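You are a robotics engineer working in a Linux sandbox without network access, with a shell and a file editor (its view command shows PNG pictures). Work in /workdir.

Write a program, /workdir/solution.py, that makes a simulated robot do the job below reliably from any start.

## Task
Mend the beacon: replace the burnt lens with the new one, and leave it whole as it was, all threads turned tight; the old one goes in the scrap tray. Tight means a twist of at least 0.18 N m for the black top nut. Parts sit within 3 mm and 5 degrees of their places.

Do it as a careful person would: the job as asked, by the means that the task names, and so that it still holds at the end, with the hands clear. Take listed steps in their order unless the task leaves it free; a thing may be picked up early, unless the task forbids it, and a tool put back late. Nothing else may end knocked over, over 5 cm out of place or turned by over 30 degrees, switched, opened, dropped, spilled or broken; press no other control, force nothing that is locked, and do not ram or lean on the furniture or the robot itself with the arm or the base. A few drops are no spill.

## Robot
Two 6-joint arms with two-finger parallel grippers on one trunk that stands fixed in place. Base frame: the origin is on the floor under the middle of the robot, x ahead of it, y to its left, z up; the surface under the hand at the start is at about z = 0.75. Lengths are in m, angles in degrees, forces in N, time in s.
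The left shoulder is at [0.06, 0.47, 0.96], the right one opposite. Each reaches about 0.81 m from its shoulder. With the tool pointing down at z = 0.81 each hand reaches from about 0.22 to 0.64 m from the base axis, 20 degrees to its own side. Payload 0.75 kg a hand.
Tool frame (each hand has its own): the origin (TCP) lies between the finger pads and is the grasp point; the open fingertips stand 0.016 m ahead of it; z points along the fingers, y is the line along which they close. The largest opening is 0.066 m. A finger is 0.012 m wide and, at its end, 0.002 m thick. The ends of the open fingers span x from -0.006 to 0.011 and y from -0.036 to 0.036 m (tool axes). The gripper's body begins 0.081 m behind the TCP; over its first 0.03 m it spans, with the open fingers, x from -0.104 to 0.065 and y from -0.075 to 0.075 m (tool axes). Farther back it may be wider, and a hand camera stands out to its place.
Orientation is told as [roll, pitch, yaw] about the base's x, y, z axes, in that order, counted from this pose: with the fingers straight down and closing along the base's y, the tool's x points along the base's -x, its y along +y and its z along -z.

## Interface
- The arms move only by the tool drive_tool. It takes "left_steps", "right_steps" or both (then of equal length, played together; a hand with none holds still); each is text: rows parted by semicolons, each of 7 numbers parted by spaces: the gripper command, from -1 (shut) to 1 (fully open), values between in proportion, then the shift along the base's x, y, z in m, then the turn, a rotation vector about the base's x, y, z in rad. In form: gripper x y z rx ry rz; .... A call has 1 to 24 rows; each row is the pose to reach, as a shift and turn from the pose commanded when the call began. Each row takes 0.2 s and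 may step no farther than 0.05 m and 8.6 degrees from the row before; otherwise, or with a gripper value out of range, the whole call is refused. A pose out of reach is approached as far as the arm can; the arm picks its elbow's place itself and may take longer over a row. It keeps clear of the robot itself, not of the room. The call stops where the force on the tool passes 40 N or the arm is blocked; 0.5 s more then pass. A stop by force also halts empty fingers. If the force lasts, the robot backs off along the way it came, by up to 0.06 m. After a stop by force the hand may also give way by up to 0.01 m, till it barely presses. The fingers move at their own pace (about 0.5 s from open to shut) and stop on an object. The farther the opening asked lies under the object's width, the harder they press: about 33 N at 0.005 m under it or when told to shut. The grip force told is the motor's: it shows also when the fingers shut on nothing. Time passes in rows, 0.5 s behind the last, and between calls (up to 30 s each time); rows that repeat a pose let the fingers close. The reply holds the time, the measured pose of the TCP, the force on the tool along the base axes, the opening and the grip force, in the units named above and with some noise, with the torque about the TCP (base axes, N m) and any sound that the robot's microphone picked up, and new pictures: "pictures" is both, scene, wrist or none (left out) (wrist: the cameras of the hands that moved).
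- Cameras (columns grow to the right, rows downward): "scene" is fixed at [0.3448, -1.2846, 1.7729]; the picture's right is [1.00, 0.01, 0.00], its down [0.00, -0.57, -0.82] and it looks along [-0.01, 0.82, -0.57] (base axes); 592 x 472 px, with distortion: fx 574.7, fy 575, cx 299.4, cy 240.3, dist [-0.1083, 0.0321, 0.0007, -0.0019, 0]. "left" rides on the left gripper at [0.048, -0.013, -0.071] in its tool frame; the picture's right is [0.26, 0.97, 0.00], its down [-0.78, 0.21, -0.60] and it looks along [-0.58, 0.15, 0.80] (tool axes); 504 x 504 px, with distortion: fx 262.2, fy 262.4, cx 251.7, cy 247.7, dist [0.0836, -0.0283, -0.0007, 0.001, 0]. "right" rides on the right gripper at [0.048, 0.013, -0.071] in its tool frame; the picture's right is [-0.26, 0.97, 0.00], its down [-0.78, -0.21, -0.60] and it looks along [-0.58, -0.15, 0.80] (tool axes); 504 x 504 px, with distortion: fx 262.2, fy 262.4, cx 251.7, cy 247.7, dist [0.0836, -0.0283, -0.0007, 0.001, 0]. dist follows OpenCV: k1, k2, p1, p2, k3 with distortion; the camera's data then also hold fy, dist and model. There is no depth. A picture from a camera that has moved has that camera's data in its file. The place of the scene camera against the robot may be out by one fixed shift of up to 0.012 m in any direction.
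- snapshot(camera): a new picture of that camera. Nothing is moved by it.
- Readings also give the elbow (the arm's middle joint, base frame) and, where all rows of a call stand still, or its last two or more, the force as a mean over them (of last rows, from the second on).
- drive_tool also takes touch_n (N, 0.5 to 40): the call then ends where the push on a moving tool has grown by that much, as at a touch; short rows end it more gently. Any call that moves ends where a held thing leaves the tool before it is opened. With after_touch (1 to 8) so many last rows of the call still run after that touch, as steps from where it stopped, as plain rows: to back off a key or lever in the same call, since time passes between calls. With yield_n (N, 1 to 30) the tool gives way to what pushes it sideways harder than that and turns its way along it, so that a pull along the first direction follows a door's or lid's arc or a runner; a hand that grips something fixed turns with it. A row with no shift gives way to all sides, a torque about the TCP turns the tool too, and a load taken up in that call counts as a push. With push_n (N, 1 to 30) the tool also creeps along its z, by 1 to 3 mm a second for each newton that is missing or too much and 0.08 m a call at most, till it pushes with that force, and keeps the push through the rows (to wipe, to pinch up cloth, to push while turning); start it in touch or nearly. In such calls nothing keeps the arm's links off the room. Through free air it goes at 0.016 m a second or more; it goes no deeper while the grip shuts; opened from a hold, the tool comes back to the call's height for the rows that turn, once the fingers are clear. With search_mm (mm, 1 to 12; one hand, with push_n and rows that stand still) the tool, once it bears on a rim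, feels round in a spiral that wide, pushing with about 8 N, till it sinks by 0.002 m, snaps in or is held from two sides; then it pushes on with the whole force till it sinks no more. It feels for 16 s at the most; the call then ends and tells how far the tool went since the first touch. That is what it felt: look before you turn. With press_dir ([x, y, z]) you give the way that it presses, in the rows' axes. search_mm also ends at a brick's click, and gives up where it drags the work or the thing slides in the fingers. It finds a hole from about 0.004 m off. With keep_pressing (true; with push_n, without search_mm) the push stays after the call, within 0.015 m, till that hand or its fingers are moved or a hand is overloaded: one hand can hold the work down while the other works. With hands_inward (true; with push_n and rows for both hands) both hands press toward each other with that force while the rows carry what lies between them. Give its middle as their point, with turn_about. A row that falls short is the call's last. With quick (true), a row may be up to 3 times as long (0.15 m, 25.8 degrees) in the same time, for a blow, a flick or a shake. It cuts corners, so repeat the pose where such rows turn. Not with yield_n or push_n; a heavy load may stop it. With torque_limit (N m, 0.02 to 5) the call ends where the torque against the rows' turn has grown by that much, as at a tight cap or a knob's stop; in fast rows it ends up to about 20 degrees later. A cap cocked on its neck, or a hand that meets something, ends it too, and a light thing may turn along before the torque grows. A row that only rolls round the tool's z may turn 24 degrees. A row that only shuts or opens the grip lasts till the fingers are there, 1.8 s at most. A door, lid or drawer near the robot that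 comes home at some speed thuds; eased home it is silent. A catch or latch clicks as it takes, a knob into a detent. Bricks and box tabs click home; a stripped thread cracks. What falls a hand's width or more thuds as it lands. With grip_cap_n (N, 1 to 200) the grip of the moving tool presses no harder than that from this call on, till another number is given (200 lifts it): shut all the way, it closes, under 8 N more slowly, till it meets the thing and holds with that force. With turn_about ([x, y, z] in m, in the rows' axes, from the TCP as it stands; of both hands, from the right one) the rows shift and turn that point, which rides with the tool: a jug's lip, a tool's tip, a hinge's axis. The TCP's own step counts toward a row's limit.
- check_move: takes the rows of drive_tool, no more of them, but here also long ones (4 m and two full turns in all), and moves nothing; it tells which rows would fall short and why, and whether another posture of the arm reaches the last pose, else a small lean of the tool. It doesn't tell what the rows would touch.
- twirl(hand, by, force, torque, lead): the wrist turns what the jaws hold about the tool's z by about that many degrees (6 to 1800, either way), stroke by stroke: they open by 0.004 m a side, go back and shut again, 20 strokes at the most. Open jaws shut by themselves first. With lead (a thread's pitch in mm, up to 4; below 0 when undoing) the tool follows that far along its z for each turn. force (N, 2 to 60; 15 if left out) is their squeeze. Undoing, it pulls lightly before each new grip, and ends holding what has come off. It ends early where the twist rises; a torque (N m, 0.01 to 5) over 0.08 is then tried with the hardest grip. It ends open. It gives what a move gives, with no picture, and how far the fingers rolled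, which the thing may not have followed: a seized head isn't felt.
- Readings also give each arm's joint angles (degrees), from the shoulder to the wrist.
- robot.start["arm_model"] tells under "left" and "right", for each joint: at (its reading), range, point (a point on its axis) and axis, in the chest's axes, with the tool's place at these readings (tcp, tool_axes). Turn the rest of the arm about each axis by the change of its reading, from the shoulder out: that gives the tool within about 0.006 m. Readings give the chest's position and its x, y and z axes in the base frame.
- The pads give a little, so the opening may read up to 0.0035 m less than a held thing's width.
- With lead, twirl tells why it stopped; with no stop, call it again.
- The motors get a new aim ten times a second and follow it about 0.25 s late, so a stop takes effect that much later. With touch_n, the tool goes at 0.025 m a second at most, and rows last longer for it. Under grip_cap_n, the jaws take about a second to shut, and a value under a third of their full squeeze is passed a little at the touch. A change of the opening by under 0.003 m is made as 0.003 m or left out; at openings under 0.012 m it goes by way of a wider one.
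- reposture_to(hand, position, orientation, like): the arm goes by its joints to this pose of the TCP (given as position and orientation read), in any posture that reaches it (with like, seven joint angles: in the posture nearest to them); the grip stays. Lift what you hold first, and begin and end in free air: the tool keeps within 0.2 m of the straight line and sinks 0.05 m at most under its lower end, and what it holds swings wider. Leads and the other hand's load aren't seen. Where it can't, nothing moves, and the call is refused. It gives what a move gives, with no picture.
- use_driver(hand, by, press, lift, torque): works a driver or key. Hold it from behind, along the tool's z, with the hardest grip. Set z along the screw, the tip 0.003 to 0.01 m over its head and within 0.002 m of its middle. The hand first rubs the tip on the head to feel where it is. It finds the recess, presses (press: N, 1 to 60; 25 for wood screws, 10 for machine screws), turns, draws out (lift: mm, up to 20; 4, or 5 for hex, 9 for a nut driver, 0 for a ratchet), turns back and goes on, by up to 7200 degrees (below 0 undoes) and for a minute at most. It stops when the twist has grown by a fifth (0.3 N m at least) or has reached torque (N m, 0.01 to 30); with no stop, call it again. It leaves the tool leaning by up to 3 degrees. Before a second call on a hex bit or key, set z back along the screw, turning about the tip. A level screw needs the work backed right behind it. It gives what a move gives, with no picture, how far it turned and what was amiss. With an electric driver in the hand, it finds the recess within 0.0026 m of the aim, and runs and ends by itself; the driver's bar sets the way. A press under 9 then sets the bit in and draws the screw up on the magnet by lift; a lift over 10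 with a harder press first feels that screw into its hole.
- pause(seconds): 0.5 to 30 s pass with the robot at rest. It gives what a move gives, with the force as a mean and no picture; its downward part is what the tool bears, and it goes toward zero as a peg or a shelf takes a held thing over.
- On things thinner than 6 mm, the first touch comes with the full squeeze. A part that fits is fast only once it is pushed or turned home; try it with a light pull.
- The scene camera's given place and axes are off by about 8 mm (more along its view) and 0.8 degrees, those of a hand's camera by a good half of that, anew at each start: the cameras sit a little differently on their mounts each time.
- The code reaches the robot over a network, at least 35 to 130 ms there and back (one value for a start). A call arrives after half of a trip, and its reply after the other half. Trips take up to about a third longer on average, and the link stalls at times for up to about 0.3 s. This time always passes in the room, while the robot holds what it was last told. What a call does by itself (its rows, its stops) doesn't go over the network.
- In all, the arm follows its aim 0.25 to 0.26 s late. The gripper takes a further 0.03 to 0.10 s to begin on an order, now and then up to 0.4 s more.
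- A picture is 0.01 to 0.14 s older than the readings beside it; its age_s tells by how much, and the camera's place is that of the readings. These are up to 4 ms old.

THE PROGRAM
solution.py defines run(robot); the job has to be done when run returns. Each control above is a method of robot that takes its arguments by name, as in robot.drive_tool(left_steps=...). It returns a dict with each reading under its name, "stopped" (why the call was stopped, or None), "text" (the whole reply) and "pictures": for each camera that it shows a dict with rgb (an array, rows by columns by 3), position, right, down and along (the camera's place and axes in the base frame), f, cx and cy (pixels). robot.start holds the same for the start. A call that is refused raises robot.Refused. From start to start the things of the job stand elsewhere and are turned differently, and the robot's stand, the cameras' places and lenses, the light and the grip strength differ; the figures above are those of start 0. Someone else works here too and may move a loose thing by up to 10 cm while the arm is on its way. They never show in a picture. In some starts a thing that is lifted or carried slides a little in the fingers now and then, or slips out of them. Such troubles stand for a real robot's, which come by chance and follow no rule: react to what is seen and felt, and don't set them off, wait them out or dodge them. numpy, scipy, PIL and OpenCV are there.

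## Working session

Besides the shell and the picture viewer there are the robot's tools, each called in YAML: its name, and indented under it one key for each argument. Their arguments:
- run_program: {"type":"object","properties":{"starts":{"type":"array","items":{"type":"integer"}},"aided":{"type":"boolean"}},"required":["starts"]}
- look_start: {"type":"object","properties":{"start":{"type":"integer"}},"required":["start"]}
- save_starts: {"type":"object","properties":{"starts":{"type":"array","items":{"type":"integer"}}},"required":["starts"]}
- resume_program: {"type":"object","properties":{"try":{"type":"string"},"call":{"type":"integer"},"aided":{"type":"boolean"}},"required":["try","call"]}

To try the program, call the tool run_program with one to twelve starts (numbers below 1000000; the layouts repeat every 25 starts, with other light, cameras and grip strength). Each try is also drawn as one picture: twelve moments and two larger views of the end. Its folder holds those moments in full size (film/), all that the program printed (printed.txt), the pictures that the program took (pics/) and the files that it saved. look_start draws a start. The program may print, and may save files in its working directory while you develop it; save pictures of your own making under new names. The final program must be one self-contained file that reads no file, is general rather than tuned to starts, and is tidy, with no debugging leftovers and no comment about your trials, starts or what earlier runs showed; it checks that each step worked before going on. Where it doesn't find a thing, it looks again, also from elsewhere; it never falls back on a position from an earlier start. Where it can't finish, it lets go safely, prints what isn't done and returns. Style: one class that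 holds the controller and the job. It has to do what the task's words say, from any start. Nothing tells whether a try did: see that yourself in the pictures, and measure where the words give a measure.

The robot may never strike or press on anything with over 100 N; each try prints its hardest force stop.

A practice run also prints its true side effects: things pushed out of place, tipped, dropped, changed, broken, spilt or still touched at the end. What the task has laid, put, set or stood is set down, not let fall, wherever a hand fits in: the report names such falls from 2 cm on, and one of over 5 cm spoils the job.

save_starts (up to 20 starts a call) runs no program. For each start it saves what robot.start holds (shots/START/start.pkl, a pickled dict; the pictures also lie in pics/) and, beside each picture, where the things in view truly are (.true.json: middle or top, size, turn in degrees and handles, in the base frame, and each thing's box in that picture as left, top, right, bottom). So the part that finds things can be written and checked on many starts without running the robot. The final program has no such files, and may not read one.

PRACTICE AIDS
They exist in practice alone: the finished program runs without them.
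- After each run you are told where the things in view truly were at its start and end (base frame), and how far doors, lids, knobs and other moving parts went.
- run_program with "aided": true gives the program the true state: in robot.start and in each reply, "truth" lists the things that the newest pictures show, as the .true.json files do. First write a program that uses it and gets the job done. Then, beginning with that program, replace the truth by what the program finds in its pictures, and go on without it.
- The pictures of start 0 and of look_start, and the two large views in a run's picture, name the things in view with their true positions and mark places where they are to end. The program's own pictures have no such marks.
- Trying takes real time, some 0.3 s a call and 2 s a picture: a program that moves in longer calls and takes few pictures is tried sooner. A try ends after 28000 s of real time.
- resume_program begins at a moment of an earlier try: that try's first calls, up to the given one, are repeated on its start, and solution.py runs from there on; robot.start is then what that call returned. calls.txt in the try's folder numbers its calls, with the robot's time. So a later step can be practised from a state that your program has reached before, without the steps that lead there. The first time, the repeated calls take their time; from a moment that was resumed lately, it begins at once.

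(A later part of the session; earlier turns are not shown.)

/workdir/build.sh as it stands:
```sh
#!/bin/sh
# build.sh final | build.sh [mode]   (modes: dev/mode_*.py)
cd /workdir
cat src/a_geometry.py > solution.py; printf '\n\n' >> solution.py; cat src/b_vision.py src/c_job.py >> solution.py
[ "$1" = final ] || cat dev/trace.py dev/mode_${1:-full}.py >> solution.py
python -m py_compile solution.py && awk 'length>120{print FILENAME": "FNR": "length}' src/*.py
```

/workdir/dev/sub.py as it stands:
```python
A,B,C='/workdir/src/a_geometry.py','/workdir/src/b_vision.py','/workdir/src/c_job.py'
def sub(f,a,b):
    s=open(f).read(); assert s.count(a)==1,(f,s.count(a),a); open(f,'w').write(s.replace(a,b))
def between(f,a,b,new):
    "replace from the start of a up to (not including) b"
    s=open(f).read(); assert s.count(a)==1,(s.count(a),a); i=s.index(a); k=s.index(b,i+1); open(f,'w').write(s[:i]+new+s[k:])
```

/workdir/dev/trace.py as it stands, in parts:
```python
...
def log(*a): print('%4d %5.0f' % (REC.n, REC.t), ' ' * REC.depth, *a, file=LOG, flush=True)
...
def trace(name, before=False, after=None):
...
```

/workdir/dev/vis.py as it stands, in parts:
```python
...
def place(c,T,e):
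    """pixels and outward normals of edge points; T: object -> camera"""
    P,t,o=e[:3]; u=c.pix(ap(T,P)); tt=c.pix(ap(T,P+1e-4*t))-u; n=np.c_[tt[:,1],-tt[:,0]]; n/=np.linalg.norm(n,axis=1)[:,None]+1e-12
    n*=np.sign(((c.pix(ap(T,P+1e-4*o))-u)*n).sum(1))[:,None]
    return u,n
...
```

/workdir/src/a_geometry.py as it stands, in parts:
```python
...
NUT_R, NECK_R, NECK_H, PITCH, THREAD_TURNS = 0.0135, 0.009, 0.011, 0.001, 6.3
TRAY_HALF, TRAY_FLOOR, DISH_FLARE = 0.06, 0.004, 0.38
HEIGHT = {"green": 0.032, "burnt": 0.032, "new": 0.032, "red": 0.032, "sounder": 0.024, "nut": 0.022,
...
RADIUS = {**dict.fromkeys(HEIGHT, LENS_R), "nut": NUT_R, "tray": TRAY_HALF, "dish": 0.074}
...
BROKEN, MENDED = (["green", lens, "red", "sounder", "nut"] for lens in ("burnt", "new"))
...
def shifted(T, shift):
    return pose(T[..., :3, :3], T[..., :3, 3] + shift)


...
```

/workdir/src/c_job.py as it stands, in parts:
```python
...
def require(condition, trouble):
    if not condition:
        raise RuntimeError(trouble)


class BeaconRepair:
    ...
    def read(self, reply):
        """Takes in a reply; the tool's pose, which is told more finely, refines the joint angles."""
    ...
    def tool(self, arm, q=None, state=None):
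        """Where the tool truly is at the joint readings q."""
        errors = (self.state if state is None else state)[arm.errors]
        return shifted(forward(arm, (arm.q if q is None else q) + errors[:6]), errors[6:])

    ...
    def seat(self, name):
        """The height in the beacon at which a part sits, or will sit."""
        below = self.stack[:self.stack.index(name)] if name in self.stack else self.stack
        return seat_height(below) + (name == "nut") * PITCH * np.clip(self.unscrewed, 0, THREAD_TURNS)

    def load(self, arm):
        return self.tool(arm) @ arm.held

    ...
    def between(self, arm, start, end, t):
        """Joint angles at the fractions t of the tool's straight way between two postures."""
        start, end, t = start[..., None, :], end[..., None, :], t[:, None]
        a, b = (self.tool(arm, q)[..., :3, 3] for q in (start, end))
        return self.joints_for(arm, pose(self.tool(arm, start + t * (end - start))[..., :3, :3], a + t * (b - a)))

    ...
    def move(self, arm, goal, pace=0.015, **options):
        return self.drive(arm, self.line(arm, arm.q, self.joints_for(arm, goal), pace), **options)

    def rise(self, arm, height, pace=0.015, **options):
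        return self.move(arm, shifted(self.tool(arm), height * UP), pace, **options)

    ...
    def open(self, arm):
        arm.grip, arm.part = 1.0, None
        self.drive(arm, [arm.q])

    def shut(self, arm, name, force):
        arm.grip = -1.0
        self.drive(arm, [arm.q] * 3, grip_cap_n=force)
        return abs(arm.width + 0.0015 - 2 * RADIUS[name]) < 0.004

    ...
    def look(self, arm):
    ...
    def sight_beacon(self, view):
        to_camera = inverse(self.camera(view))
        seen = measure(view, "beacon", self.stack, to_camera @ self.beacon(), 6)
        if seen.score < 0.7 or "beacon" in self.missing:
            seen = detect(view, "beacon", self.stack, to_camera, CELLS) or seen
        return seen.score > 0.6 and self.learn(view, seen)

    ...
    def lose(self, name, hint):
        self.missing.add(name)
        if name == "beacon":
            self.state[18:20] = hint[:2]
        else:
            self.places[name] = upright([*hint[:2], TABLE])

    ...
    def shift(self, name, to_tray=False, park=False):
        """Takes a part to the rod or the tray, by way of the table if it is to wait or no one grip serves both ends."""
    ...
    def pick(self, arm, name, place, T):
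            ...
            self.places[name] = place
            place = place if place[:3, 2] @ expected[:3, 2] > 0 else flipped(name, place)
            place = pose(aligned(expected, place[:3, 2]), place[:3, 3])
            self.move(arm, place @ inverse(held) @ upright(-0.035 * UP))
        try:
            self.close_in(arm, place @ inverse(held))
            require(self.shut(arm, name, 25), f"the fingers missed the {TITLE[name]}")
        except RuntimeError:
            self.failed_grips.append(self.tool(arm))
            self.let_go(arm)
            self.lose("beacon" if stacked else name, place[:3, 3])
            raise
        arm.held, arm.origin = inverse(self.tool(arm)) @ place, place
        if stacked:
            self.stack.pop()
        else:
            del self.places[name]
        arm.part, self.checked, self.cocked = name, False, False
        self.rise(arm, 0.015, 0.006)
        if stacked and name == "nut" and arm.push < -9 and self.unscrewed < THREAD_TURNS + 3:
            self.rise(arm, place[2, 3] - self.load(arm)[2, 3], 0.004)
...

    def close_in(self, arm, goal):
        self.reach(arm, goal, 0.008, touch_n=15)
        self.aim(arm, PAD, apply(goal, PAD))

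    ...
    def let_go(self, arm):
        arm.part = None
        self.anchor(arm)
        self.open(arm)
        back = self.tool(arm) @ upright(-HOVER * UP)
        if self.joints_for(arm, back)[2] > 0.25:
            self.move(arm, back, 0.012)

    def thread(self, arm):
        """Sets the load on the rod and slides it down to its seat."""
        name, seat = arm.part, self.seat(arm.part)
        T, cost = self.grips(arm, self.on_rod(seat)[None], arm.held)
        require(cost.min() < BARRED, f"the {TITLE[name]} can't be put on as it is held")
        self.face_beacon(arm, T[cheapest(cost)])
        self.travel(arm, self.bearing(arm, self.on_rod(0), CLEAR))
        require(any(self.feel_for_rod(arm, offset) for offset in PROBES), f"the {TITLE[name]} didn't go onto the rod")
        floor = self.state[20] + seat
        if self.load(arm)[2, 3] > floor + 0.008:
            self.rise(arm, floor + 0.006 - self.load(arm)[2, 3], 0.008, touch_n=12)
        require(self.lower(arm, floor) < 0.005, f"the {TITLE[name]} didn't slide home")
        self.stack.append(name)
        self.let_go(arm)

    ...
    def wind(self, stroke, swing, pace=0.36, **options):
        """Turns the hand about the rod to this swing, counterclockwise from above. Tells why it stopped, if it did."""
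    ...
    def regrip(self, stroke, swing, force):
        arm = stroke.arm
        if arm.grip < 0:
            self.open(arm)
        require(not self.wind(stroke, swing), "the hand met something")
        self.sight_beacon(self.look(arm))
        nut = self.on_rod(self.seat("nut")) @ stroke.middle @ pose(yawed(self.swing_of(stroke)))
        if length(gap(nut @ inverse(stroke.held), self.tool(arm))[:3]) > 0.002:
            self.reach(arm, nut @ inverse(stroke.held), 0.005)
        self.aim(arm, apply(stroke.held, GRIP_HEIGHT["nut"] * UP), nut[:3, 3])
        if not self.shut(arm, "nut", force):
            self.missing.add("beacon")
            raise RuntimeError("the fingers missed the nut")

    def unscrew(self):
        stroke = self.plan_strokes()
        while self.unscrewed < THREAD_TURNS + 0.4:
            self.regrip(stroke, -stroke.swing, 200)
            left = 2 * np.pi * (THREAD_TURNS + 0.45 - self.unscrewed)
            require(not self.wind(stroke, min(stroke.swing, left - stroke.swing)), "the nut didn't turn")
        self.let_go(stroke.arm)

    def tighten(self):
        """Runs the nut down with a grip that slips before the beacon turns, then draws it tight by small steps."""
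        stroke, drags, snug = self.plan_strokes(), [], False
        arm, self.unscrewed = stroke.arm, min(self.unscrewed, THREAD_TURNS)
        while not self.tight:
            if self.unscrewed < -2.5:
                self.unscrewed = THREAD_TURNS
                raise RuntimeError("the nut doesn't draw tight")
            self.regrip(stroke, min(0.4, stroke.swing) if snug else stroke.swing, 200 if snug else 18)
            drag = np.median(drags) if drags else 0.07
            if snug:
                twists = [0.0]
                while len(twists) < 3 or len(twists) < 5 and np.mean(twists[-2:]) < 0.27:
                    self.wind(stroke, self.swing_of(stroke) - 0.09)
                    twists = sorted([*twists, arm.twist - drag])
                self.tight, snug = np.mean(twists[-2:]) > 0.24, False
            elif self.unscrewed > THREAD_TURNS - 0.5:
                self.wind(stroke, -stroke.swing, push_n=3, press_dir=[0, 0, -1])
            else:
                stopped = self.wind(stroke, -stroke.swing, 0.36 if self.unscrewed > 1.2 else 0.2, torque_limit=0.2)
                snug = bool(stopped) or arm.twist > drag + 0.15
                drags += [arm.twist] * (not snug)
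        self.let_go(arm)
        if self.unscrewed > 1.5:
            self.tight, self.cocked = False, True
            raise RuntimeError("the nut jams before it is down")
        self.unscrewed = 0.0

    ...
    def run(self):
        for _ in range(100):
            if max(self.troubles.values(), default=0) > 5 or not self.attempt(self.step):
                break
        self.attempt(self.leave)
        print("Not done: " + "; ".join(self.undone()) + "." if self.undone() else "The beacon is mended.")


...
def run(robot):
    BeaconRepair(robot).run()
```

View /workdir/runs/034_start263/film.png

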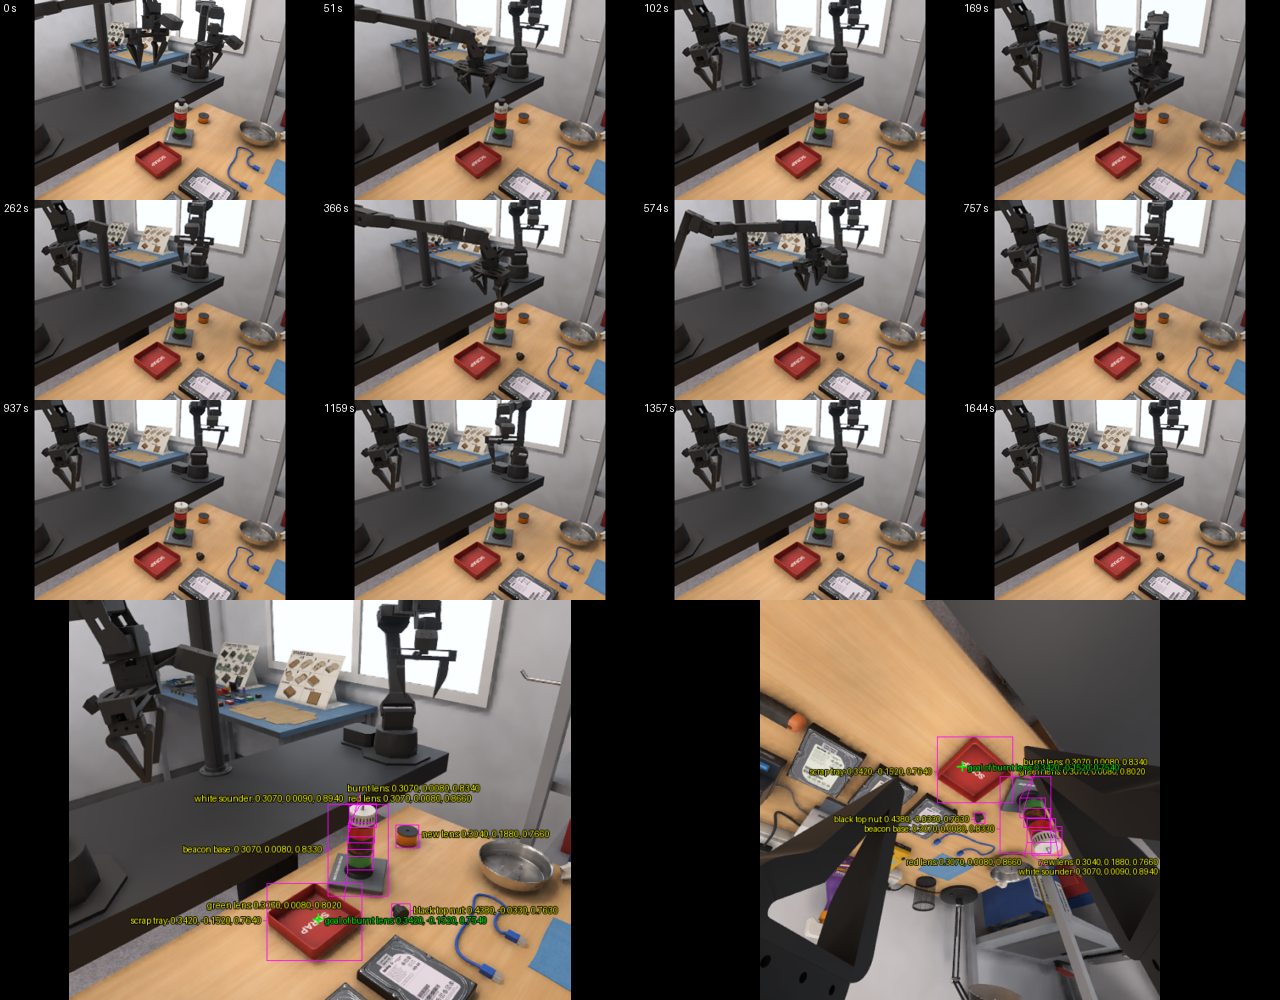

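```bash
cd /workdir && cat > /tmp/s5.py <<'E'
import sys,glob,pickle,numpy as np,re
# rise of the hand from the grip to the end of the last undoing stroke, and to the moment of opening
out=[]
for d in sorted(sum([glob.glob(f'/workdir/runs/{a}*') for a in sys.argv[1:]],[])):
    try: C=pickle.load(open(d+'/calls.pkl','rb')); L=open(d+'/dev.txt').read().split('\n')
    except Exception: continue
    on=False; s=w=None
    for l in L:
        if 'unscrew()' in l: on=True
        elif on and 'shut(' in l: s=int(l[:4]); h='left' if 'left' in l else 'right'
        elif on and 'wind(' in l: w=int(l[:4])
        elif on and 'shift(' in l: break
    if not w: continue
    z=lambda i: C[i-1][2][h+'_position'][2]*1e3
    out.append((z(w)-z(s),z(w+1)-z(s),z(w+2)-z(s)))
X=np.array(out); np.set_printoptions(precision=1,suppress=True,linewidth=200)
print(len(X)); 
for k,n in enumerate(('stroke','anchor','open')): print(n,np.sort(X[:,k])[[0,len(X)//4,len(X)//2,3*len(X)//4]],np.sort(X[:,k])[-8:])
E
python3 /tmp/s5.py 024 025 026 028 029 031 033 034
python3 - <<'E'
exec(open('/workdir/dev/sub.py').read())
sub(A,"TRAY_HALF, TRAY_FLOOR, DISH_FLARE","LIGHT_PRESS = {\"push_n\": 3, \"press_dir\": [0, 0, -1]}\nTRAY_HALF, TRAY_FLOOR, DISH_FLARE")
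sub(C,"self.wind(stroke, -stroke.swing, push_n=3, press_dir=[0, 0, -1])","self.wind(stroke, -stroke.swing, **LIGHT_PRESS)")
sub(C,'''    def unscrew(self):
''','''    def unscrew(self):
        """Runs the nut off its thread, at the last with a press that keeps it sitting on the rod."""
''')
sub(C,'''            require(not self.wind(stroke, min(stroke.swing, left - stroke.swing)), "the nut didn't turn")
''','''            press = LIGHT_PRESS if self.unscrewed > THREAD_TURNS - 1 else {}
            require(not self.wind(stroke, min(stroke.swing, left - stroke.swing), **press), "the nut didn't turn")
''')
sub(C,'''            self.failed_grips.append(self.tool(arm))
            self.let_go(arm)
            self.lose("beacon" if stacked else name, place[:3, 3])
            raise
''','''            self.failed_grips.append(self.tool(arm))
            self.note_miss(arm, name, place)
            self.let_go(arm)
            raise
''')
sub(C,'''    def close_in(self, arm, goal):
''','''    def note_miss(self, arm, name, place):
        """After a failed grip at the rod, the part is gone if the fingers shut on nothing; else the rod is in doubt."""
        if name in self.stack and arm.width < RADIUS[name]:
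            self.stack.pop()
            self.unscrewed = THREAD_TURNS + 0.45
        self.lose("beacon" if name in self.stack else name, place[:3, 3])

    def close_in(self, arm, goal):
''')
sub(C,'''        if not self.shut(arm, "nut", force):
            self.missing.add("beacon")
''','''        if not self.shut(arm, "nut", force):
            self.note_miss(arm, "nut", nut)
''')
E
sed -n '/def study(/,/def is_on_rod/p;/def search/,/def locate/p' src/c_job.py
```

```text
59
stroke [-10.5   0.1   0.3   0.5] [1.1 1.1 1.3 1.4 1.4 2.5 2.5 4.4]
anchor [-10.5   0.1   0.4   0.6] [1.1 1.4 1.4 1.6 1.6 2.5 2.6 4.8]
open [-10.6   0.2   0.5   0.9] [ 1.6  1.7  2.3  2.7  2.7  4.8 54.2 54.7]
    def search(self, hint):
        """Views of the place hinted at from several sides, then of the whole table."""
        near, far = self.nearest_arms(hint)
        for arm, swing in ((near, 0), (near, 1.2), (near, -1.2), (far, 0)):
            yield self.view_of(arm, hint, swing, distance=0.32)
        for arm in (far, near):
            for x, y, swing in LOOKOUTS:
                yield self.view_of(arm, np.array([x, y * arm.side, TABLE]), swing * arm.side, 0.2, 0.38)

    def locate(self, view, name, seen, expected):
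    def study(self, name, middle):
        """Takes a closer look at what seems to be a missing thing. Tells its pose, or None."""
        if name == "nut":
            return self.study_nut(middle)
        for swing in (0, 0.9, -0.9):
            view = self.view_of(self.nearest_arms(middle)[0], middle, swing, 0.4, 0.17 + 2 * RADIUS[name])
            self.chart(view)
            found = self.spot(view, name, length((CELLS - middle)[:, :2]) < 0.04)
            if found:
                return self.locate(view, name, found, self.places[name])
        return None

    def study_nut(self, middle):
        """One outline fits two attitudes of the nut, so it is looked at from two sides. Tells its pose, or None."""
        views = [self.view_of(self.nearest_arms(middle)[0], middle, swing, 0.55, 0.17) for swing in (-0.8, 0.8)]
        cameras, rotations = np.array([self.camera(view) for view in views]), attitudes("nut", 10)
        fits = [[measure(view, "nut", [], inverse(camera) @ centred("nut", R, middle), 24, tilt=1e-3)
                 for view, camera in zip(views, cameras)] for R in rotations]
        scores = np.array([[seen.score for seen in pair] for pair in fits]).prod(1)
        rays = unit(middle_of("nut", cameras @ [seen.T for seen in fits[scores.argmax()]]) - cameras[:, :3, 3])
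        across = np.eye(3) - rays[:, :, None] * rays[:, None]
        middle = middle + np.linalg.solve(across.sum(0) + 0.03 * np.eye(3),
                                          np.einsum("kij,kj->i", across, cameras[:, :3, 3] - middle))
        middle[2] = max(middle[2], TABLE + 0.011 + 0.0025 * (scores.argmax() > 1))
        return centred("nut", rotations[scores.argmax()], middle) if scores.max() > 0.45 else None

    def is_on_rod(self, view, name, within):
```

```bash
cd /workdir && python3 - <<'E'
exec(open('/workdir/dev/sub.py').read())
sub(C,'''            self.note_miss(arm, name, place)
            self.let_go(arm)
            raise
''','''            self.back_off(arm, name, place)
            raise
''')
between(C,"    def note_miss(","    def close_in(",'''    def back_off(self, arm, name, place):
        """Ends a failed grip. A part has left the rod if the fingers shut on nothing with the beacon in its place."""
        empty = arm.width < RADIUS[name]
        self.let_go(arm)
        if name in self.stack and empty and self.sight_beacon(self.look(arm)):
            self.lose(self.stack.pop(), self.state[18:21])
        else:
            self.lose("beacon" if name in self.stack else name, place[:3, 3])

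''')
sub(C,'self.note_miss(arm, "nut", nut)','self.back_off(arm, "nut", nut)')
sub(C,'''        """Sets the load on the rod and slides it down to its seat."""
''','''        """Sets the load on the rod and slides it down to its seat."""
        self.unscrewed = max(self.unscrewed, THREAD_TURNS + 0.45)
''')
E
cat > dev/mode_drop.py <<'E'
trace('back_off', True); trace('fell_onto_rod', False, lambda j, a, r: '')
_let_go, DONE = BeaconRepair.let_go, []
def let_go(j, arm):
    if not DONE and j.stack == BROKEN and j.unscrewed > THREAD_TURNS + 0.4:
        DONE.append(1); log('TEST: dropping the nut')
        j.rise(arm, 0.008, 0.004); j.move(arm, shifted(j.tool(arm), [0.012, 0, 0]), 0.005)
    _let_go(j, arm)
BeaconRepair.let_go = let_go
def MODE(j): j.run()
E
./build.sh drop; sed -n '/def thread(/,/def feel_for/p' src/c_job.py
```

```text
    def thread(self, arm):
        """Sets the load on the rod and slides it down to its seat."""
        self.unscrewed = max(self.unscrewed, THREAD_TURNS + 0.45)
        name, seat = arm.part, self.seat(arm.part)
        T, cost = self.grips(arm, self.on_rod(seat)[None], arm.held)
        require(cost.min() < BARRED, f"the {TITLE[name]} can't be put on as it is held")
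        self.face_beacon(arm, T[cheapest(cost)])
        self.travel(arm, self.bearing(arm, self.on_rod(0), CLEAR))
        require(any(self.feel_for_rod(arm, offset) for offset in PROBES), f"the {TITLE[name]} didn't go onto the rod")
        floor = self.state[20] + seat
        if self.load(arm)[2, 3] > floor + 0.008:
            self.rise(arm, floor + 0.006 - self.load(arm)[2, 3], 0.008, touch_n=12)
        require(self.lower(arm, floor) < 0.005, f"the {TITLE[name]} didn't slide home")
        self.stack.append(name)
        self.let_go(arm)

    def feel_for_rod(self, arm, offset):
```

run_program:
  starts: [263,7,3,18,21]
  aided: true

```text
start 263: the program ran to its end; ended at 2803 s after 1080 calls; force stops 0; side effects: none; picture: runs/035_start263/film.png
truly, at the start (base frame, m): beacon base middle [0.307, 0.008, 0.833], turned -58.0 degrees; green lens middle [0.307, 0.008, 0.802], turned -58.0 degrees; new lens middle [0.304, 0.188, 0.766], turned -84.0 degrees; red lens middle [0.307, 0.008, 0.866], turned -58.0 degrees; white sounder middle [0.307, 0.008, 0.894], turned -58.0 degrees; black top nut middle [0.307, 0.008, 0.917], turned -58.0 degrees; burnt lens middle [0.307, 0.008, 0.834], turned -58.0 degrees; col scrap top [0.342, -0.147, 0.754], turned -91.0 degrees; case screw middle [0.522, 0.223, 0.768], turned 10.0 degrees; scrap tray middle [0.342, -0.147, 0.764], turned -91.0 degrees; steel parts dish middle [0.54, 0.235, 0.771], turned -90.0 degrees; case screw middle [0.56, 0.217, 0.768], turned 125.0 degrees; patch lead middle [0.552, 0.059, 0.753]; case screw middle [0.55, 0.255, 0.768], turned -70.0 degrees; left patch plug middle [0.618, 0.06, 0.757], turned -90.0 degrees; hard drive middle [0.542, -0.135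, 0.76], turned -88.0 degrees
truly, at the end (base frame, m): beacon base middle [0.307, 0.013, 0.833], turned -54.0 degrees; green lens middle [0.307, 0.013, 0.802], turned -54.0 degrees; new lens middle [0.307, 0.014, 0.834], turned -84.0 degrees; red lens middle [0.307, 0.014, 0.866], turned -143.0 degrees; white sounder middle [0.307, 0.014, 0.894], turned 172.0 degrees; black top nut middle [0.51, 0.081, 0.762], turned 165.0 degrees; burnt lens middle [0.342, -0.149, 0.77], turned -31.0 degrees; col scrap top [0.342, -0.148, 0.754], turned -92.0 degrees; scrap tray middle [0.342, -0.148, 0.764], turned -92.0 degrees
truly, parts that move: label print button slides from 0 (shut) to 2 (open) mm: -0 at the start, -0 to -0 on the way, -0 at the end; dock clone button slides from 0 (shut) to 2 (open) mm: -0 at the start, -0 to -0 on the way, -0 at the end; label printer lid turns from 0 (shut) to 100 (open) degrees: -0 at the start, -0 to -0 on the way, -0 at the end; cable test button slides from 0 (shut) to 2 (open) mm: -0 at the start, -0 to -0 on the way, -0 at the end; cable tester power switch slides from 0 (shut) to 12 (open) mm: 0 at the start, 0 to 0 on the way, 0 at the end; dock test button slides from 0 (shut) to 2 (open) mm: -0 at the start, -0 to -0 on the way, -0 at the end; dock erase button slides from 0 (shut) to 2 (open) mm: -0 at the start, -0 to -0 on the way, -0 at the end; desk lamp switch slides from 0 (shut) to 2 (open) mm: -0 at the start, -0 to -0 on the way, -0 at the end
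Trouble: the fingers missed the nut.
Trouble: the nut isn't to be seen.
Trouble: the hand met something on its way.
Trouble: the hand met something on its way.
Trouble: the nut isn't to be seen.
Trouble: the nut isn't where it was.
Trouble: the hand met something on its way.
Trouble: the nut isn't where it was.
Trouble: there is no clear way for the hand.
Trouble: the hand met something on its way.
Trouble: the hand met something on its way.
Trouble: the hand met something on its way.
Not done: the beacon isn't whole; the nut isn't drawn tight; the work isn't checked.

start 7: the program ran to its end; ended at 1553 s after 723 calls; force stops 0; side effects: none; picture: runs/035_start7/film.png
truly, at the start (base frame, m): beacon base middle [0.501, -0.085, 0.833], turned -114.0 degrees; green lens middle [0.501, -0.085, 0.802], turned -114.0 degrees; new lens middle [0.508, 0.026, 0.766], turned -66.0 degrees; red lens middle [0.501, -0.085, 0.866], turned -114.0 degrees; white sounder middle [0.501, -0.085, 0.894], turned -114.0 degrees; black top nut middle [0.501, -0.085, 0.917], turned -114.0 degrees; burnt lens middle [0.501, -0.085, 0.834], turned -114.0 degrees; col scrap top [0.415, -0.324, 0.754], turned -101.0 degrees; case screw middle [0.622, 0.123, 0.768], turned 10.0 degrees; scrap tray middle [0.415, -0.324, 0.764], turned -101.0 degrees; steel parts dish middle [0.64, 0.135, 0.771], turned -90.0 degrees; patch lead middle [0.652, -0.041, 0.753]
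truly, at the end (base frame, m): beacon base middle [0.501, -0.085, 0.833], turned -114.0 degrees; green lens middle [0.501, -0.085, 0.802], turned -115.0 degrees; new lens middle [0.501, -0.085, 0.834], turned -57.0 degrees; red lens middle [0.5, -0.085, 0.866], turned -73.0 degrees; white sounder middle [0.5, -0.085, 0.894], turned -24.0 degrees; black top nut middle [0.752, -0.184, 0.763], turned 22.0 degrees; burnt lens middle [0.417, -0.333, 0.77], turned -164.0 degrees; col scrap top [0.415, -0.324, 0.754], turned -101.0 degrees; scrap tray middle [0.415, -0.324, 0.764], turned -101.0 degrees
truly, parts that move: cable tester power switch slides from 0 (shut) to 12 (open) mm: 0 at the start, 0 to 0 on the way, 0 at the end; cable test button slides from 0 (shut) to 2 (open) mm: -0 at the start, -0 to -0 on the way, -0 at the end; label print button slides from 0 (shut) to 2 (open) mm: -0 at the start, -0 to -0 on the way, -0 at the end; dock clone button slides from 0 (shut) to 2 (open) mm: -0 at the start, -0 to -0 on the way, -0 at the end; dock test button slides from 0 (shut) to 2 (open) mm: -0 at the start, -0 to -0 on the way, -0 at the end; label printer lid turns from 0 (shut) to 100 (open) degrees: -0 at the start, -0 to -0 on the way, -0 at the end; desk lamp switch slides from 0 (shut) to 2 (open) mm: -0 at the start, -0 to -0 on the way, -0 at the end
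Trouble: the hand didn't get to its place.
Trouble: the fingers missed the nut.
Trouble: the nut isn't to be seen.
Trouble: the new lens slipped out of the fingers.
Trouble: the hand didn't get to its place.
Trouble: no grip serves to move the nut.
Trouble: no grip serves to move the nut.
Trouble: no grip serves to move the nut.
Trouble: no grip serves to move the nut.
Trouble: no grip serves to move the nut.
Trouble: no grip serves to move the nut.
Not done: the beacon isn't whole; the nut isn't drawn tight; the work isn't checked.

start 3: the program ran to its end; ended at 1972 s after 810 calls; force stops 0; side effects: none; picture: runs/035_start3/film.png
truly, at the start (base frame, m): beacon base middle [0.36, 0.066, 0.833], turned -85.0 degrees; green lens middle [0.36, 0.066, 0.802], turned -85.0 degrees; new lens middle [0.343, 0.194, 0.766], turned -68.0 degrees; red lens middle [0.36, 0.066, 0.866], turned -85.0 degrees; white sounder middle [0.36, 0.066, 0.894], turned -85.0 degrees; black top nut middle [0.36, 0.066, 0.917], turned -85.0 degrees; burnt lens middle [0.36, 0.066, 0.834], turned -85.0 degrees; col scrap top [0.405, -0.218, 0.754], turned -129.0 degrees; scrap tray middle [0.405, -0.218, 0.764], turned -129.0 degrees; case screw middle [0.572, 0.223, 0.768], turned 10.0 degrees; steel parts dish middle [0.59, 0.235, 0.771], turned -90.0 degrees; case screw middle [0.6, 0.255, 0.768], turned -70.0 degrees; case screw middle [0.61, 0.217, 0.768], turned 125.0 degrees; hard drive middle [0.592, -0.135, 0.76], turned -88.0 degrees; patch lead middle [0.602, 0.059, 0.753]; hard drive middle [0.593, -0.266, 0.76], turned -91.0 degrees
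truly, at the end (base frame, m): beacon base middle [0.36, 0.067, 0.833], turned -84.0 degrees; green lens middle [0.36, 0.066, 0.802], turned -84.0 degrees; new lens middle [0.339, 0.2, 0.766], turned -66.0 degrees; red lens middle [0.432, 0.231, 0.766], turned 94.0 degrees; white sounder middle [0.475, 0.148, 0.762], turned -128.0 degrees; black top nut middle [0.372, 0.02, 0.777], turned 149.0 degrees; burnt lens middle [0.36, 0.066, 0.834], turned -84.0 degrees; col scrap top [0.405, -0.218, 0.754], turned -129.0 degrees; scrap tray middle [0.405, -0.218, 0.764], turned -129.0 degrees
truly, parts that move: dock clone button slides from 0 (shut) to 2 (open) mm: -0 at the start, -0 to -0 on the way, -0 at the end; dock test button slides from 0 (shut) to 2 (open) mm: -0 at the start, -0 to -0 on the way, -0 at the end; label print button slides from 0 (shut) to 2 (open) mm: -0 at the start, -0 to -0 on the way, -0 at the end; dock erase button slides from 0 (shut) to 2 (open) mm: -0 at the start, -0 to -0 on the way, -0 at the end; cable tester power switch slides from 0 (shut) to 12 (open) mm: 0 at the start, 0 to 0 on the way, 0 at the end; desk lamp switch slides from 0 (shut) to 2 (open) mm: -0 at the start, -0 to -0 on the way, -0 at the end; cable test button slides from 0 (shut) to 2 (open) mm: -0 at the start, -0 to -0 on the way, -0 at the end; label printer lid turns from 0 (shut) to 100 (open) degrees: -0 at the start, -0 to -0 on the way, -0 at the end
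Trouble: the fingers missed the nut.
Trouble: the hand met something on its way.
Trouble: the nut isn't to be seen.
Trouble: the nut isn't to be seen.
Trouble: the place for the red lens isn't as it was.
Trouble: the place for the red lens isn't as it was.
Trouble: the place for the red lens isn't as it was.
Trouble: the place for the red lens isn't as it was.
Trouble: the place for the red lens isn't as it was.
Trouble: the place for the red lens isn't as it was.
Trouble: the red lens didn't slide home.
Trouble: the hand didn't get to its place.
Trouble: the hand didn't get to its place.
Not done: the burnt lens isn't in the scrap tray; the new lens isn't in; the beacon isn't whole; the nut isn't drawn tight; the work isn't checked.

start 18: the program ran to its end; ended at 836 s after 525 calls; force stops 0; side effects: none; picture: runs/035_start18/film.png
truly, at the start (base frame, m): beacon base middle [0.382, 0.096, 0.833], turned -92.0 degrees; green lens middle [0.382, 0.096, 0.802], turned -92.0 degrees; new lens middle [0.508, 0.253, 0.789], turned 43.0 degrees; red lens middle [0.382, 0.096, 0.866], turned -92.0 degrees; white sounder middle [0.382, 0.096, 0.894], turned -92.0 degrees; black top nut middle [0.382, 0.096, 0.917], turned -92.0 degrees; burnt lens middle [0.382, 0.096, 0.834], turned -92.0 degrees; col scrap top [0.323, -0.173, 0.754], turned -75.0 degrees; case screw middle [0.472, 0.273, 0.768], turned 10.0 degrees; scrap tray middle [0.323, -0.173, 0.764], turned -75.0 degrees; steel parts dish middle [0.49, 0.285, 0.771], turned -90.0 degrees; case screw middle [0.5, 0.305, 0.768], turned -70.0 degrees; patch lead middle [0.503, 0.109, 0.753]; hard drive middle [0.492, -0.085, 0.76], turned -89.0 degrees; left patch plug middle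 [0.568, 0.11, 0.757], turned -90.0 degrees; paper ball middle [0.588, 0.362, 0.768]
truly, at the end (base frame, m): beacon base middle [0.377, 0.095, 0.833], turned -93.0 degrees; green lens middle [0.377, 0.095, 0.802], turned -93.0 degrees; new lens middle [0.376, 0.095, 0.834], turned -36.0 degrees; red lens middle [0.376, 0.094, 0.866], turned -72.0 degrees; white sounder middle [0.376, 0.095, 0.894], turned -129.0 degrees; black top nut middle [0.377, 0.095, 0.917], turned 136.0 degrees; burnt lens middle [0.325, -0.174, 0.77], turned -89.0 degrees; col scrap top [0.323, -0.173, 0.754], turned -75.0 degrees; scrap tray middle [0.323, -0.173, 0.764], turned -75.0 degrees; case screw middle [0.472, 0.273, 0.768], turned 10.0 degrees; cross screwdriver middle [0.435, -0.505, 0.765], turned -86.0 degrees; steel parts dish middle [0.49, 0.285, 0.771], turned -90.0 degrees; hard drive middle [0.492, -0.345, 0.76], turned -89.0 degrees; hard drive middle [0.493, -0.216, 0.76], turned -91.0 degrees
truly, parts that move: cable tester power switch slides from 0 (shut) to 12 (open) mm: 0 at the start, 0 to 0 on the way, 0 at the end; dock clone button slides from 0 (shut) to 2 (open) mm: -0 at the start, -0 to -0 on the way, -0 at the end; label print button slides from 0 (shut) to 2 (open) mm: -0 at the start, -0 to -0 on the way, -0 at the end; cable test button slides from 0 (shut) to 2 (open) mm: -0 at the start, -0 to -0 on the way, -0 at the end; desk lamp switch slides from 0 (shut) to 2 (open) mm: -0 at the start, -0 to -0 on the way, -0 at the end
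Trouble: the fingers missed the nut.
Trouble: the sounder slipped out of the fingers.
The beacon is mended.

start 21: the program ran to its end; ended at 1094 s after 676 calls; force stops 0; side effects: none; picture: runs/035_start21/film.png
truly, at the start (base frame, m): beacon base middle [0.404, 0.084, 0.833], turned -122.0 degrees; green lens middle [0.404, 0.084, 0.802], turned -122.0 degrees; new lens middle [0.494, 0.208, 0.766], turned -108.0 degrees; red lens middle [0.404, 0.084, 0.866], turned -122.0 degrees; white sounder middle [0.404, 0.084, 0.894], turned -122.0 degrees; black top nut middle [0.404, 0.084, 0.917], turned -122.0 degrees; burnt lens middle [0.404, 0.084, 0.834], turned -122.0 degrees; col scrap top [0.442, -0.111, 0.754], turned -70.0 degrees; scrap tray middle [0.442, -0.111, 0.764], turned -70.0 degrees; hard drive middle [0.642, -0.035, 0.76], turned -88.0 degrees; hard drive middle [0.643, -0.166, 0.76], turned -91.0 degrees
truly, at the end (base frame, m): beacon base middle [0.392, 0.084, 0.833], turned -134.0 degrees; green lens middle [0.391, 0.084, 0.802], turned -134.0 degrees; new lens middle [0.391, 0.084, 0.834], turned 148.0 degrees; red lens middle [0.391, 0.084, 0.866], turned -114.0 degrees; white sounder middle [0.392, 0.084, 0.894], turned -112.0 degrees; black top nut middle [0.392, 0.084, 0.917], turned -163.0 degrees; burnt lens middle [0.446, -0.11, 0.77], turned 147.0 degrees; col scrap top [0.442, -0.111, 0.754], turned -70.0 degrees; scrap tray middle [0.442, -0.111, 0.764], turned -70.0 degrees
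truly, parts that move: dock clone button slides from 0 (shut) to 2 (open) mm: -0 at the start, -0 to -0 on the way, -0 at the end; dock test button slides from 0 (shut) to 2 (open) mm: -0 at the start, -0 to -0 on the way, -0 at the end; cable tester power switch slides from 0 (shut) to 12 (open) mm: 0 at the start, 0 to 0 on the way, 0 at the end; cable test button slides from 0 (shut) to 2 (open) mm: -0 at the start, -0 to -0 on the way, -0 at the end; label print button slides from 0 (shut) to 2 (open) mm: -0 at the start, -0 to -0 on the way, -0 at the end
Trouble: the fingers missed the nut.
Trouble: the beacon isn't where it was.
Trouble: the beacon isn't where it was.
Trouble: the red lens slipped out of the fingers.
The beacon is mended.
```

```bash
cd /workdir && diff <(cat dev/src_030/*.py) <(cat src/*.py) | head -150; for r in 263 7 3 18 21; do echo == $r; grep -B4 "TEST: dropping" runs/035_start$r/dev.txt | grep "shut(\|wind(" | cut -c1-170; done
```

```text
23c23
< HOVER, CLEAR, LADEN_REACH, BARRED = 0.055, 0.188, 0.455, 100.0
---
> HOVER, CLEAR, LADEN_REACH, ASKEW, BARRED = 0.055, 0.188, 0.455, np.radians(20), 100.0
33a34
> LIGHT_PRESS = {"push_n": 3, "press_dir": [0, 0, -1]}
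594c595
<         self.surveyed, self.checked, self.troubles = False, False, Counter()
---
>         self.surveyed, self.checked, self.heading, self.troubles = False, False, 0.0, Counter()
644a646,648
>     def about_rod(self, angle):
>         return self.on_rod(0) @ pose(yawed(angle)) @ inverse(self.on_rod(0))
> 
1067a1072,1079
>     def fell_onto_rod(self, name):
>         for swing in (0, 0.7):
>             view = self.view_of(self.nearest_arms(self.state[18:21])[0], self.state[18:21] + 0.1 * UP, swing)
>             self.sight_beacon(view)
>             if self.is_on_rod(view, name, 0.008):
>                 return True
>         return False
> 
1070,1076c1082,1087
<         if name != "tray" and "nut" not in self.stack and length(hint[:2] - self.state[18:20]) < 0.05:
<             view = self.view_of(self.nearest_arms(hint)[0], self.state[18:21] + 0.1 * UP)
<             if self.sight_beacon(view) and self.is_on_rod(view, name, 0.008):
<                 self.stack.append(name)
<                 self.missing.remove(name)
<                 del self.places[name]
<                 return
---
>         near_rod = name != "tray" and "nut" not in self.stack and length(hint[:2] - self.state[18:20]) < 0.05
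>         if near_rod and self.fell_onto_rod(name):
>             self.stack.append(name)
>             self.missing.remove(name)
>             del self.places[name]
>             return
1113c1124
<         self.surveyed = True
---
>         self.surveyed, self.heading = True, self.state[21]
1182,1183c1193
<             self.let_go(arm)
<             self.lose("beacon" if stacked else name, place[:3, 3])
---
>             self.back_off(arm, name, place)
1198a1209,1217
>     def back_off(self, arm, name, place):
>         """Ends a failed grip. A part has left the rod if the fingers shut on nothing with the beacon in its place."""
>         empty = arm.width < RADIUS[name]
>         self.let_go(arm)
>         if name in self.stack and empty and self.sight_beacon(self.look(arm)):
>             self.lose(self.stack.pop(), self.state[18:21])
>         else:
>             self.lose("beacon" if name in self.stack else name, place[:3, 3])
> 
1248a1268
>         self.unscrewed = max(self.unscrewed, THREAD_TURNS + 0.45)
1285,1286c1305,1306
<     def carry_beacon(self, targets, costs):
<         """Lifts the whole beacon by its sounder and stands it on the table at the best of these places.
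---
>     def carry_beacon(self, targets, costs, angle=0.0):
>         """Lifts the whole beacon by its sounder and stands it, turned by angle, at the best of these places.
1294c1314,1315
<             cost = cost + self.rate(arm, shifted(T, ways)) + self.rate(arm, shifted(T, ways + 0.06 * UP)) + 6 * lean
---
>             ends = shifted(self.about_rod(angle) @ T, ways)
>             cost = cost + self.rate(arm, ends) + self.rate(arm, shifted(ends, 0.06 * UP)) + 6 * lean
1308,1311c1329,1332
<             for place in (target, origin):
<                 start, way = self.tool(arm), (place - self.load(arm)[:3, 3]) * [1, 1, 0]
<                 for shift in (0.03 * UP, way + 0.03 * UP):
<                     require(not self.move(arm, shifted(start, shift), 0.005), "the beacon met something")
---
>             for place, swivel in ((target, self.about_rod(angle)), (origin, np.eye(4))):
>                 start, way = shifted(self.tool(arm), 0.03 * UP), (place - self.load(arm)[:3, 3]) * [1, 1, 0]
>                 for goal in (start, shifted(swivel @ start, way)):
>                     require(not self.move(arm, goal, 0.005), "the beacon met something")
1320,1321c1341,1343
<                 self.lose("beacon", self.load(arm)[:3, 3])
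<                 self.state[20] = self.load(arm)[2, 3]
---
>                 load = self.load(arm)
>                 self.lose("beacon", load[:3, 3])
>                 self.state[20:] = load[2, 3], np.arctan2(load[1, 0], load[0, 0])
1323a1346,1353
>     def is_askew(self):
>         return abs(self.state[21] - self.heading) > ASKEW
> 
>     def straighten(self):
>         """Turns back a beacon that the work on its nut has dragged round."""
>         self.checked = False
>         self.carry_beacon(np.array([self.state[18:21]]), np.zeros(1), self.heading - self.state[21])
> 
1348c1378
<         arm, before, rod = stroke.arm, self.swing_of(stroke), self.on_rod(0)
---
>         arm, before = stroke.arm, self.swing_of(stroke)
1354c1384
<             track = self.joints_for(arm, rod @ pose(yawed(angles)) @ inverse(rod) @ self.tool(arm))
---
>             track = self.joints_for(arm, self.about_rod(angles) @ self.tool(arm))
1370c1400
<             self.missing.add("beacon")
---
>             self.back_off(arm, "nut", nut)
1373a1404
>         """Runs the nut off its thread, at the last with a press that keeps it sitting on the rod."""
1378c1409,1410
<             require(not self.wind(stroke, min(stroke.swing, left - stroke.swing)), "the nut didn't turn")
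---
>             press = LIGHT_PRESS if self.unscrewed > THREAD_TURNS - 1 else {}
>             require(not self.wind(stroke, min(stroke.swing, left - stroke.swing), **press), "the nut didn't turn")
1398c1430
<                 self.wind(stroke, -stroke.swing, push_n=3, press_dir=[0, 0, -1])
---
>                 self.wind(stroke, -stroke.swing, **LIGHT_PRESS)
1462a1495,1496
>         elif self.is_askew():
>             self.straighten()
1488c1522
<                  ("the work isn't checked", self.checked))
---
>                  ("the beacon isn't turned back", not self.is_askew()), ("the work isn't checked", self.checked))
== 263
 127   216   shut(left, nut, 200) -> True tcp-B [ -0.9   0.2 187.1] w 25.4 Fz -0.3 M -0.03
 129   220   wind(, 2.3562, push_n=3, press_dir=[..]) -> None turns 6.74 tcp-B [  0.3  -0.0 185.2] w 25.4 Fz -1.2 M 0.01
== 7
 212   396   shut(right, nut, 200) -> True tcp-B [ -2.6   2.2 181.0] w 26.0 Fz 1.8 M 0.04
 214   401   wind(, 0.9419, push_n=3, press_dir=[..]) -> None turns 6.75 tcp-B [  0.1  -3.0 181.7] w 26.0 Fz 0.2 M -0.01
== 3
 117   206   shut(left, nut, 200) -> True tcp-B [ -0.5   0.3 188.4] w 25.5 Fz 0.5 M 0.02
 119   210   wind(, 2.3562, push_n=3, press_dir=[..]) -> None turns 6.74 tcp-B [  0.4   1.1 188.8] w 25.5 Fz 0.5 M -0.01
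== 18
 111   201   shut(left, nut, 200) -> True tcp-B [ -1.5   0.0 187.1] w 26.0 Fz -0.6 M 0.02
 113   205   wind(, 2.3562, push_n=3, press_dir=[..]) -> None turns 6.74 tcp-B [  0.6   2.4 188.3] w 26.0 Fz -0.1 M -0.04
== 21
 137   234   shut(left, nut, 200) -> True tcp-B [  0.1  -0.3 184.0] w 25.4 Fz 2.6 M 0.01
 139   238   wind(, 2.3562, push_n=3, press_dir=[..]) -> None turns 6.73 tcp-B [ -0.0   0.7 183.9] w 25.4 Fz -0.1 M 0.00
```

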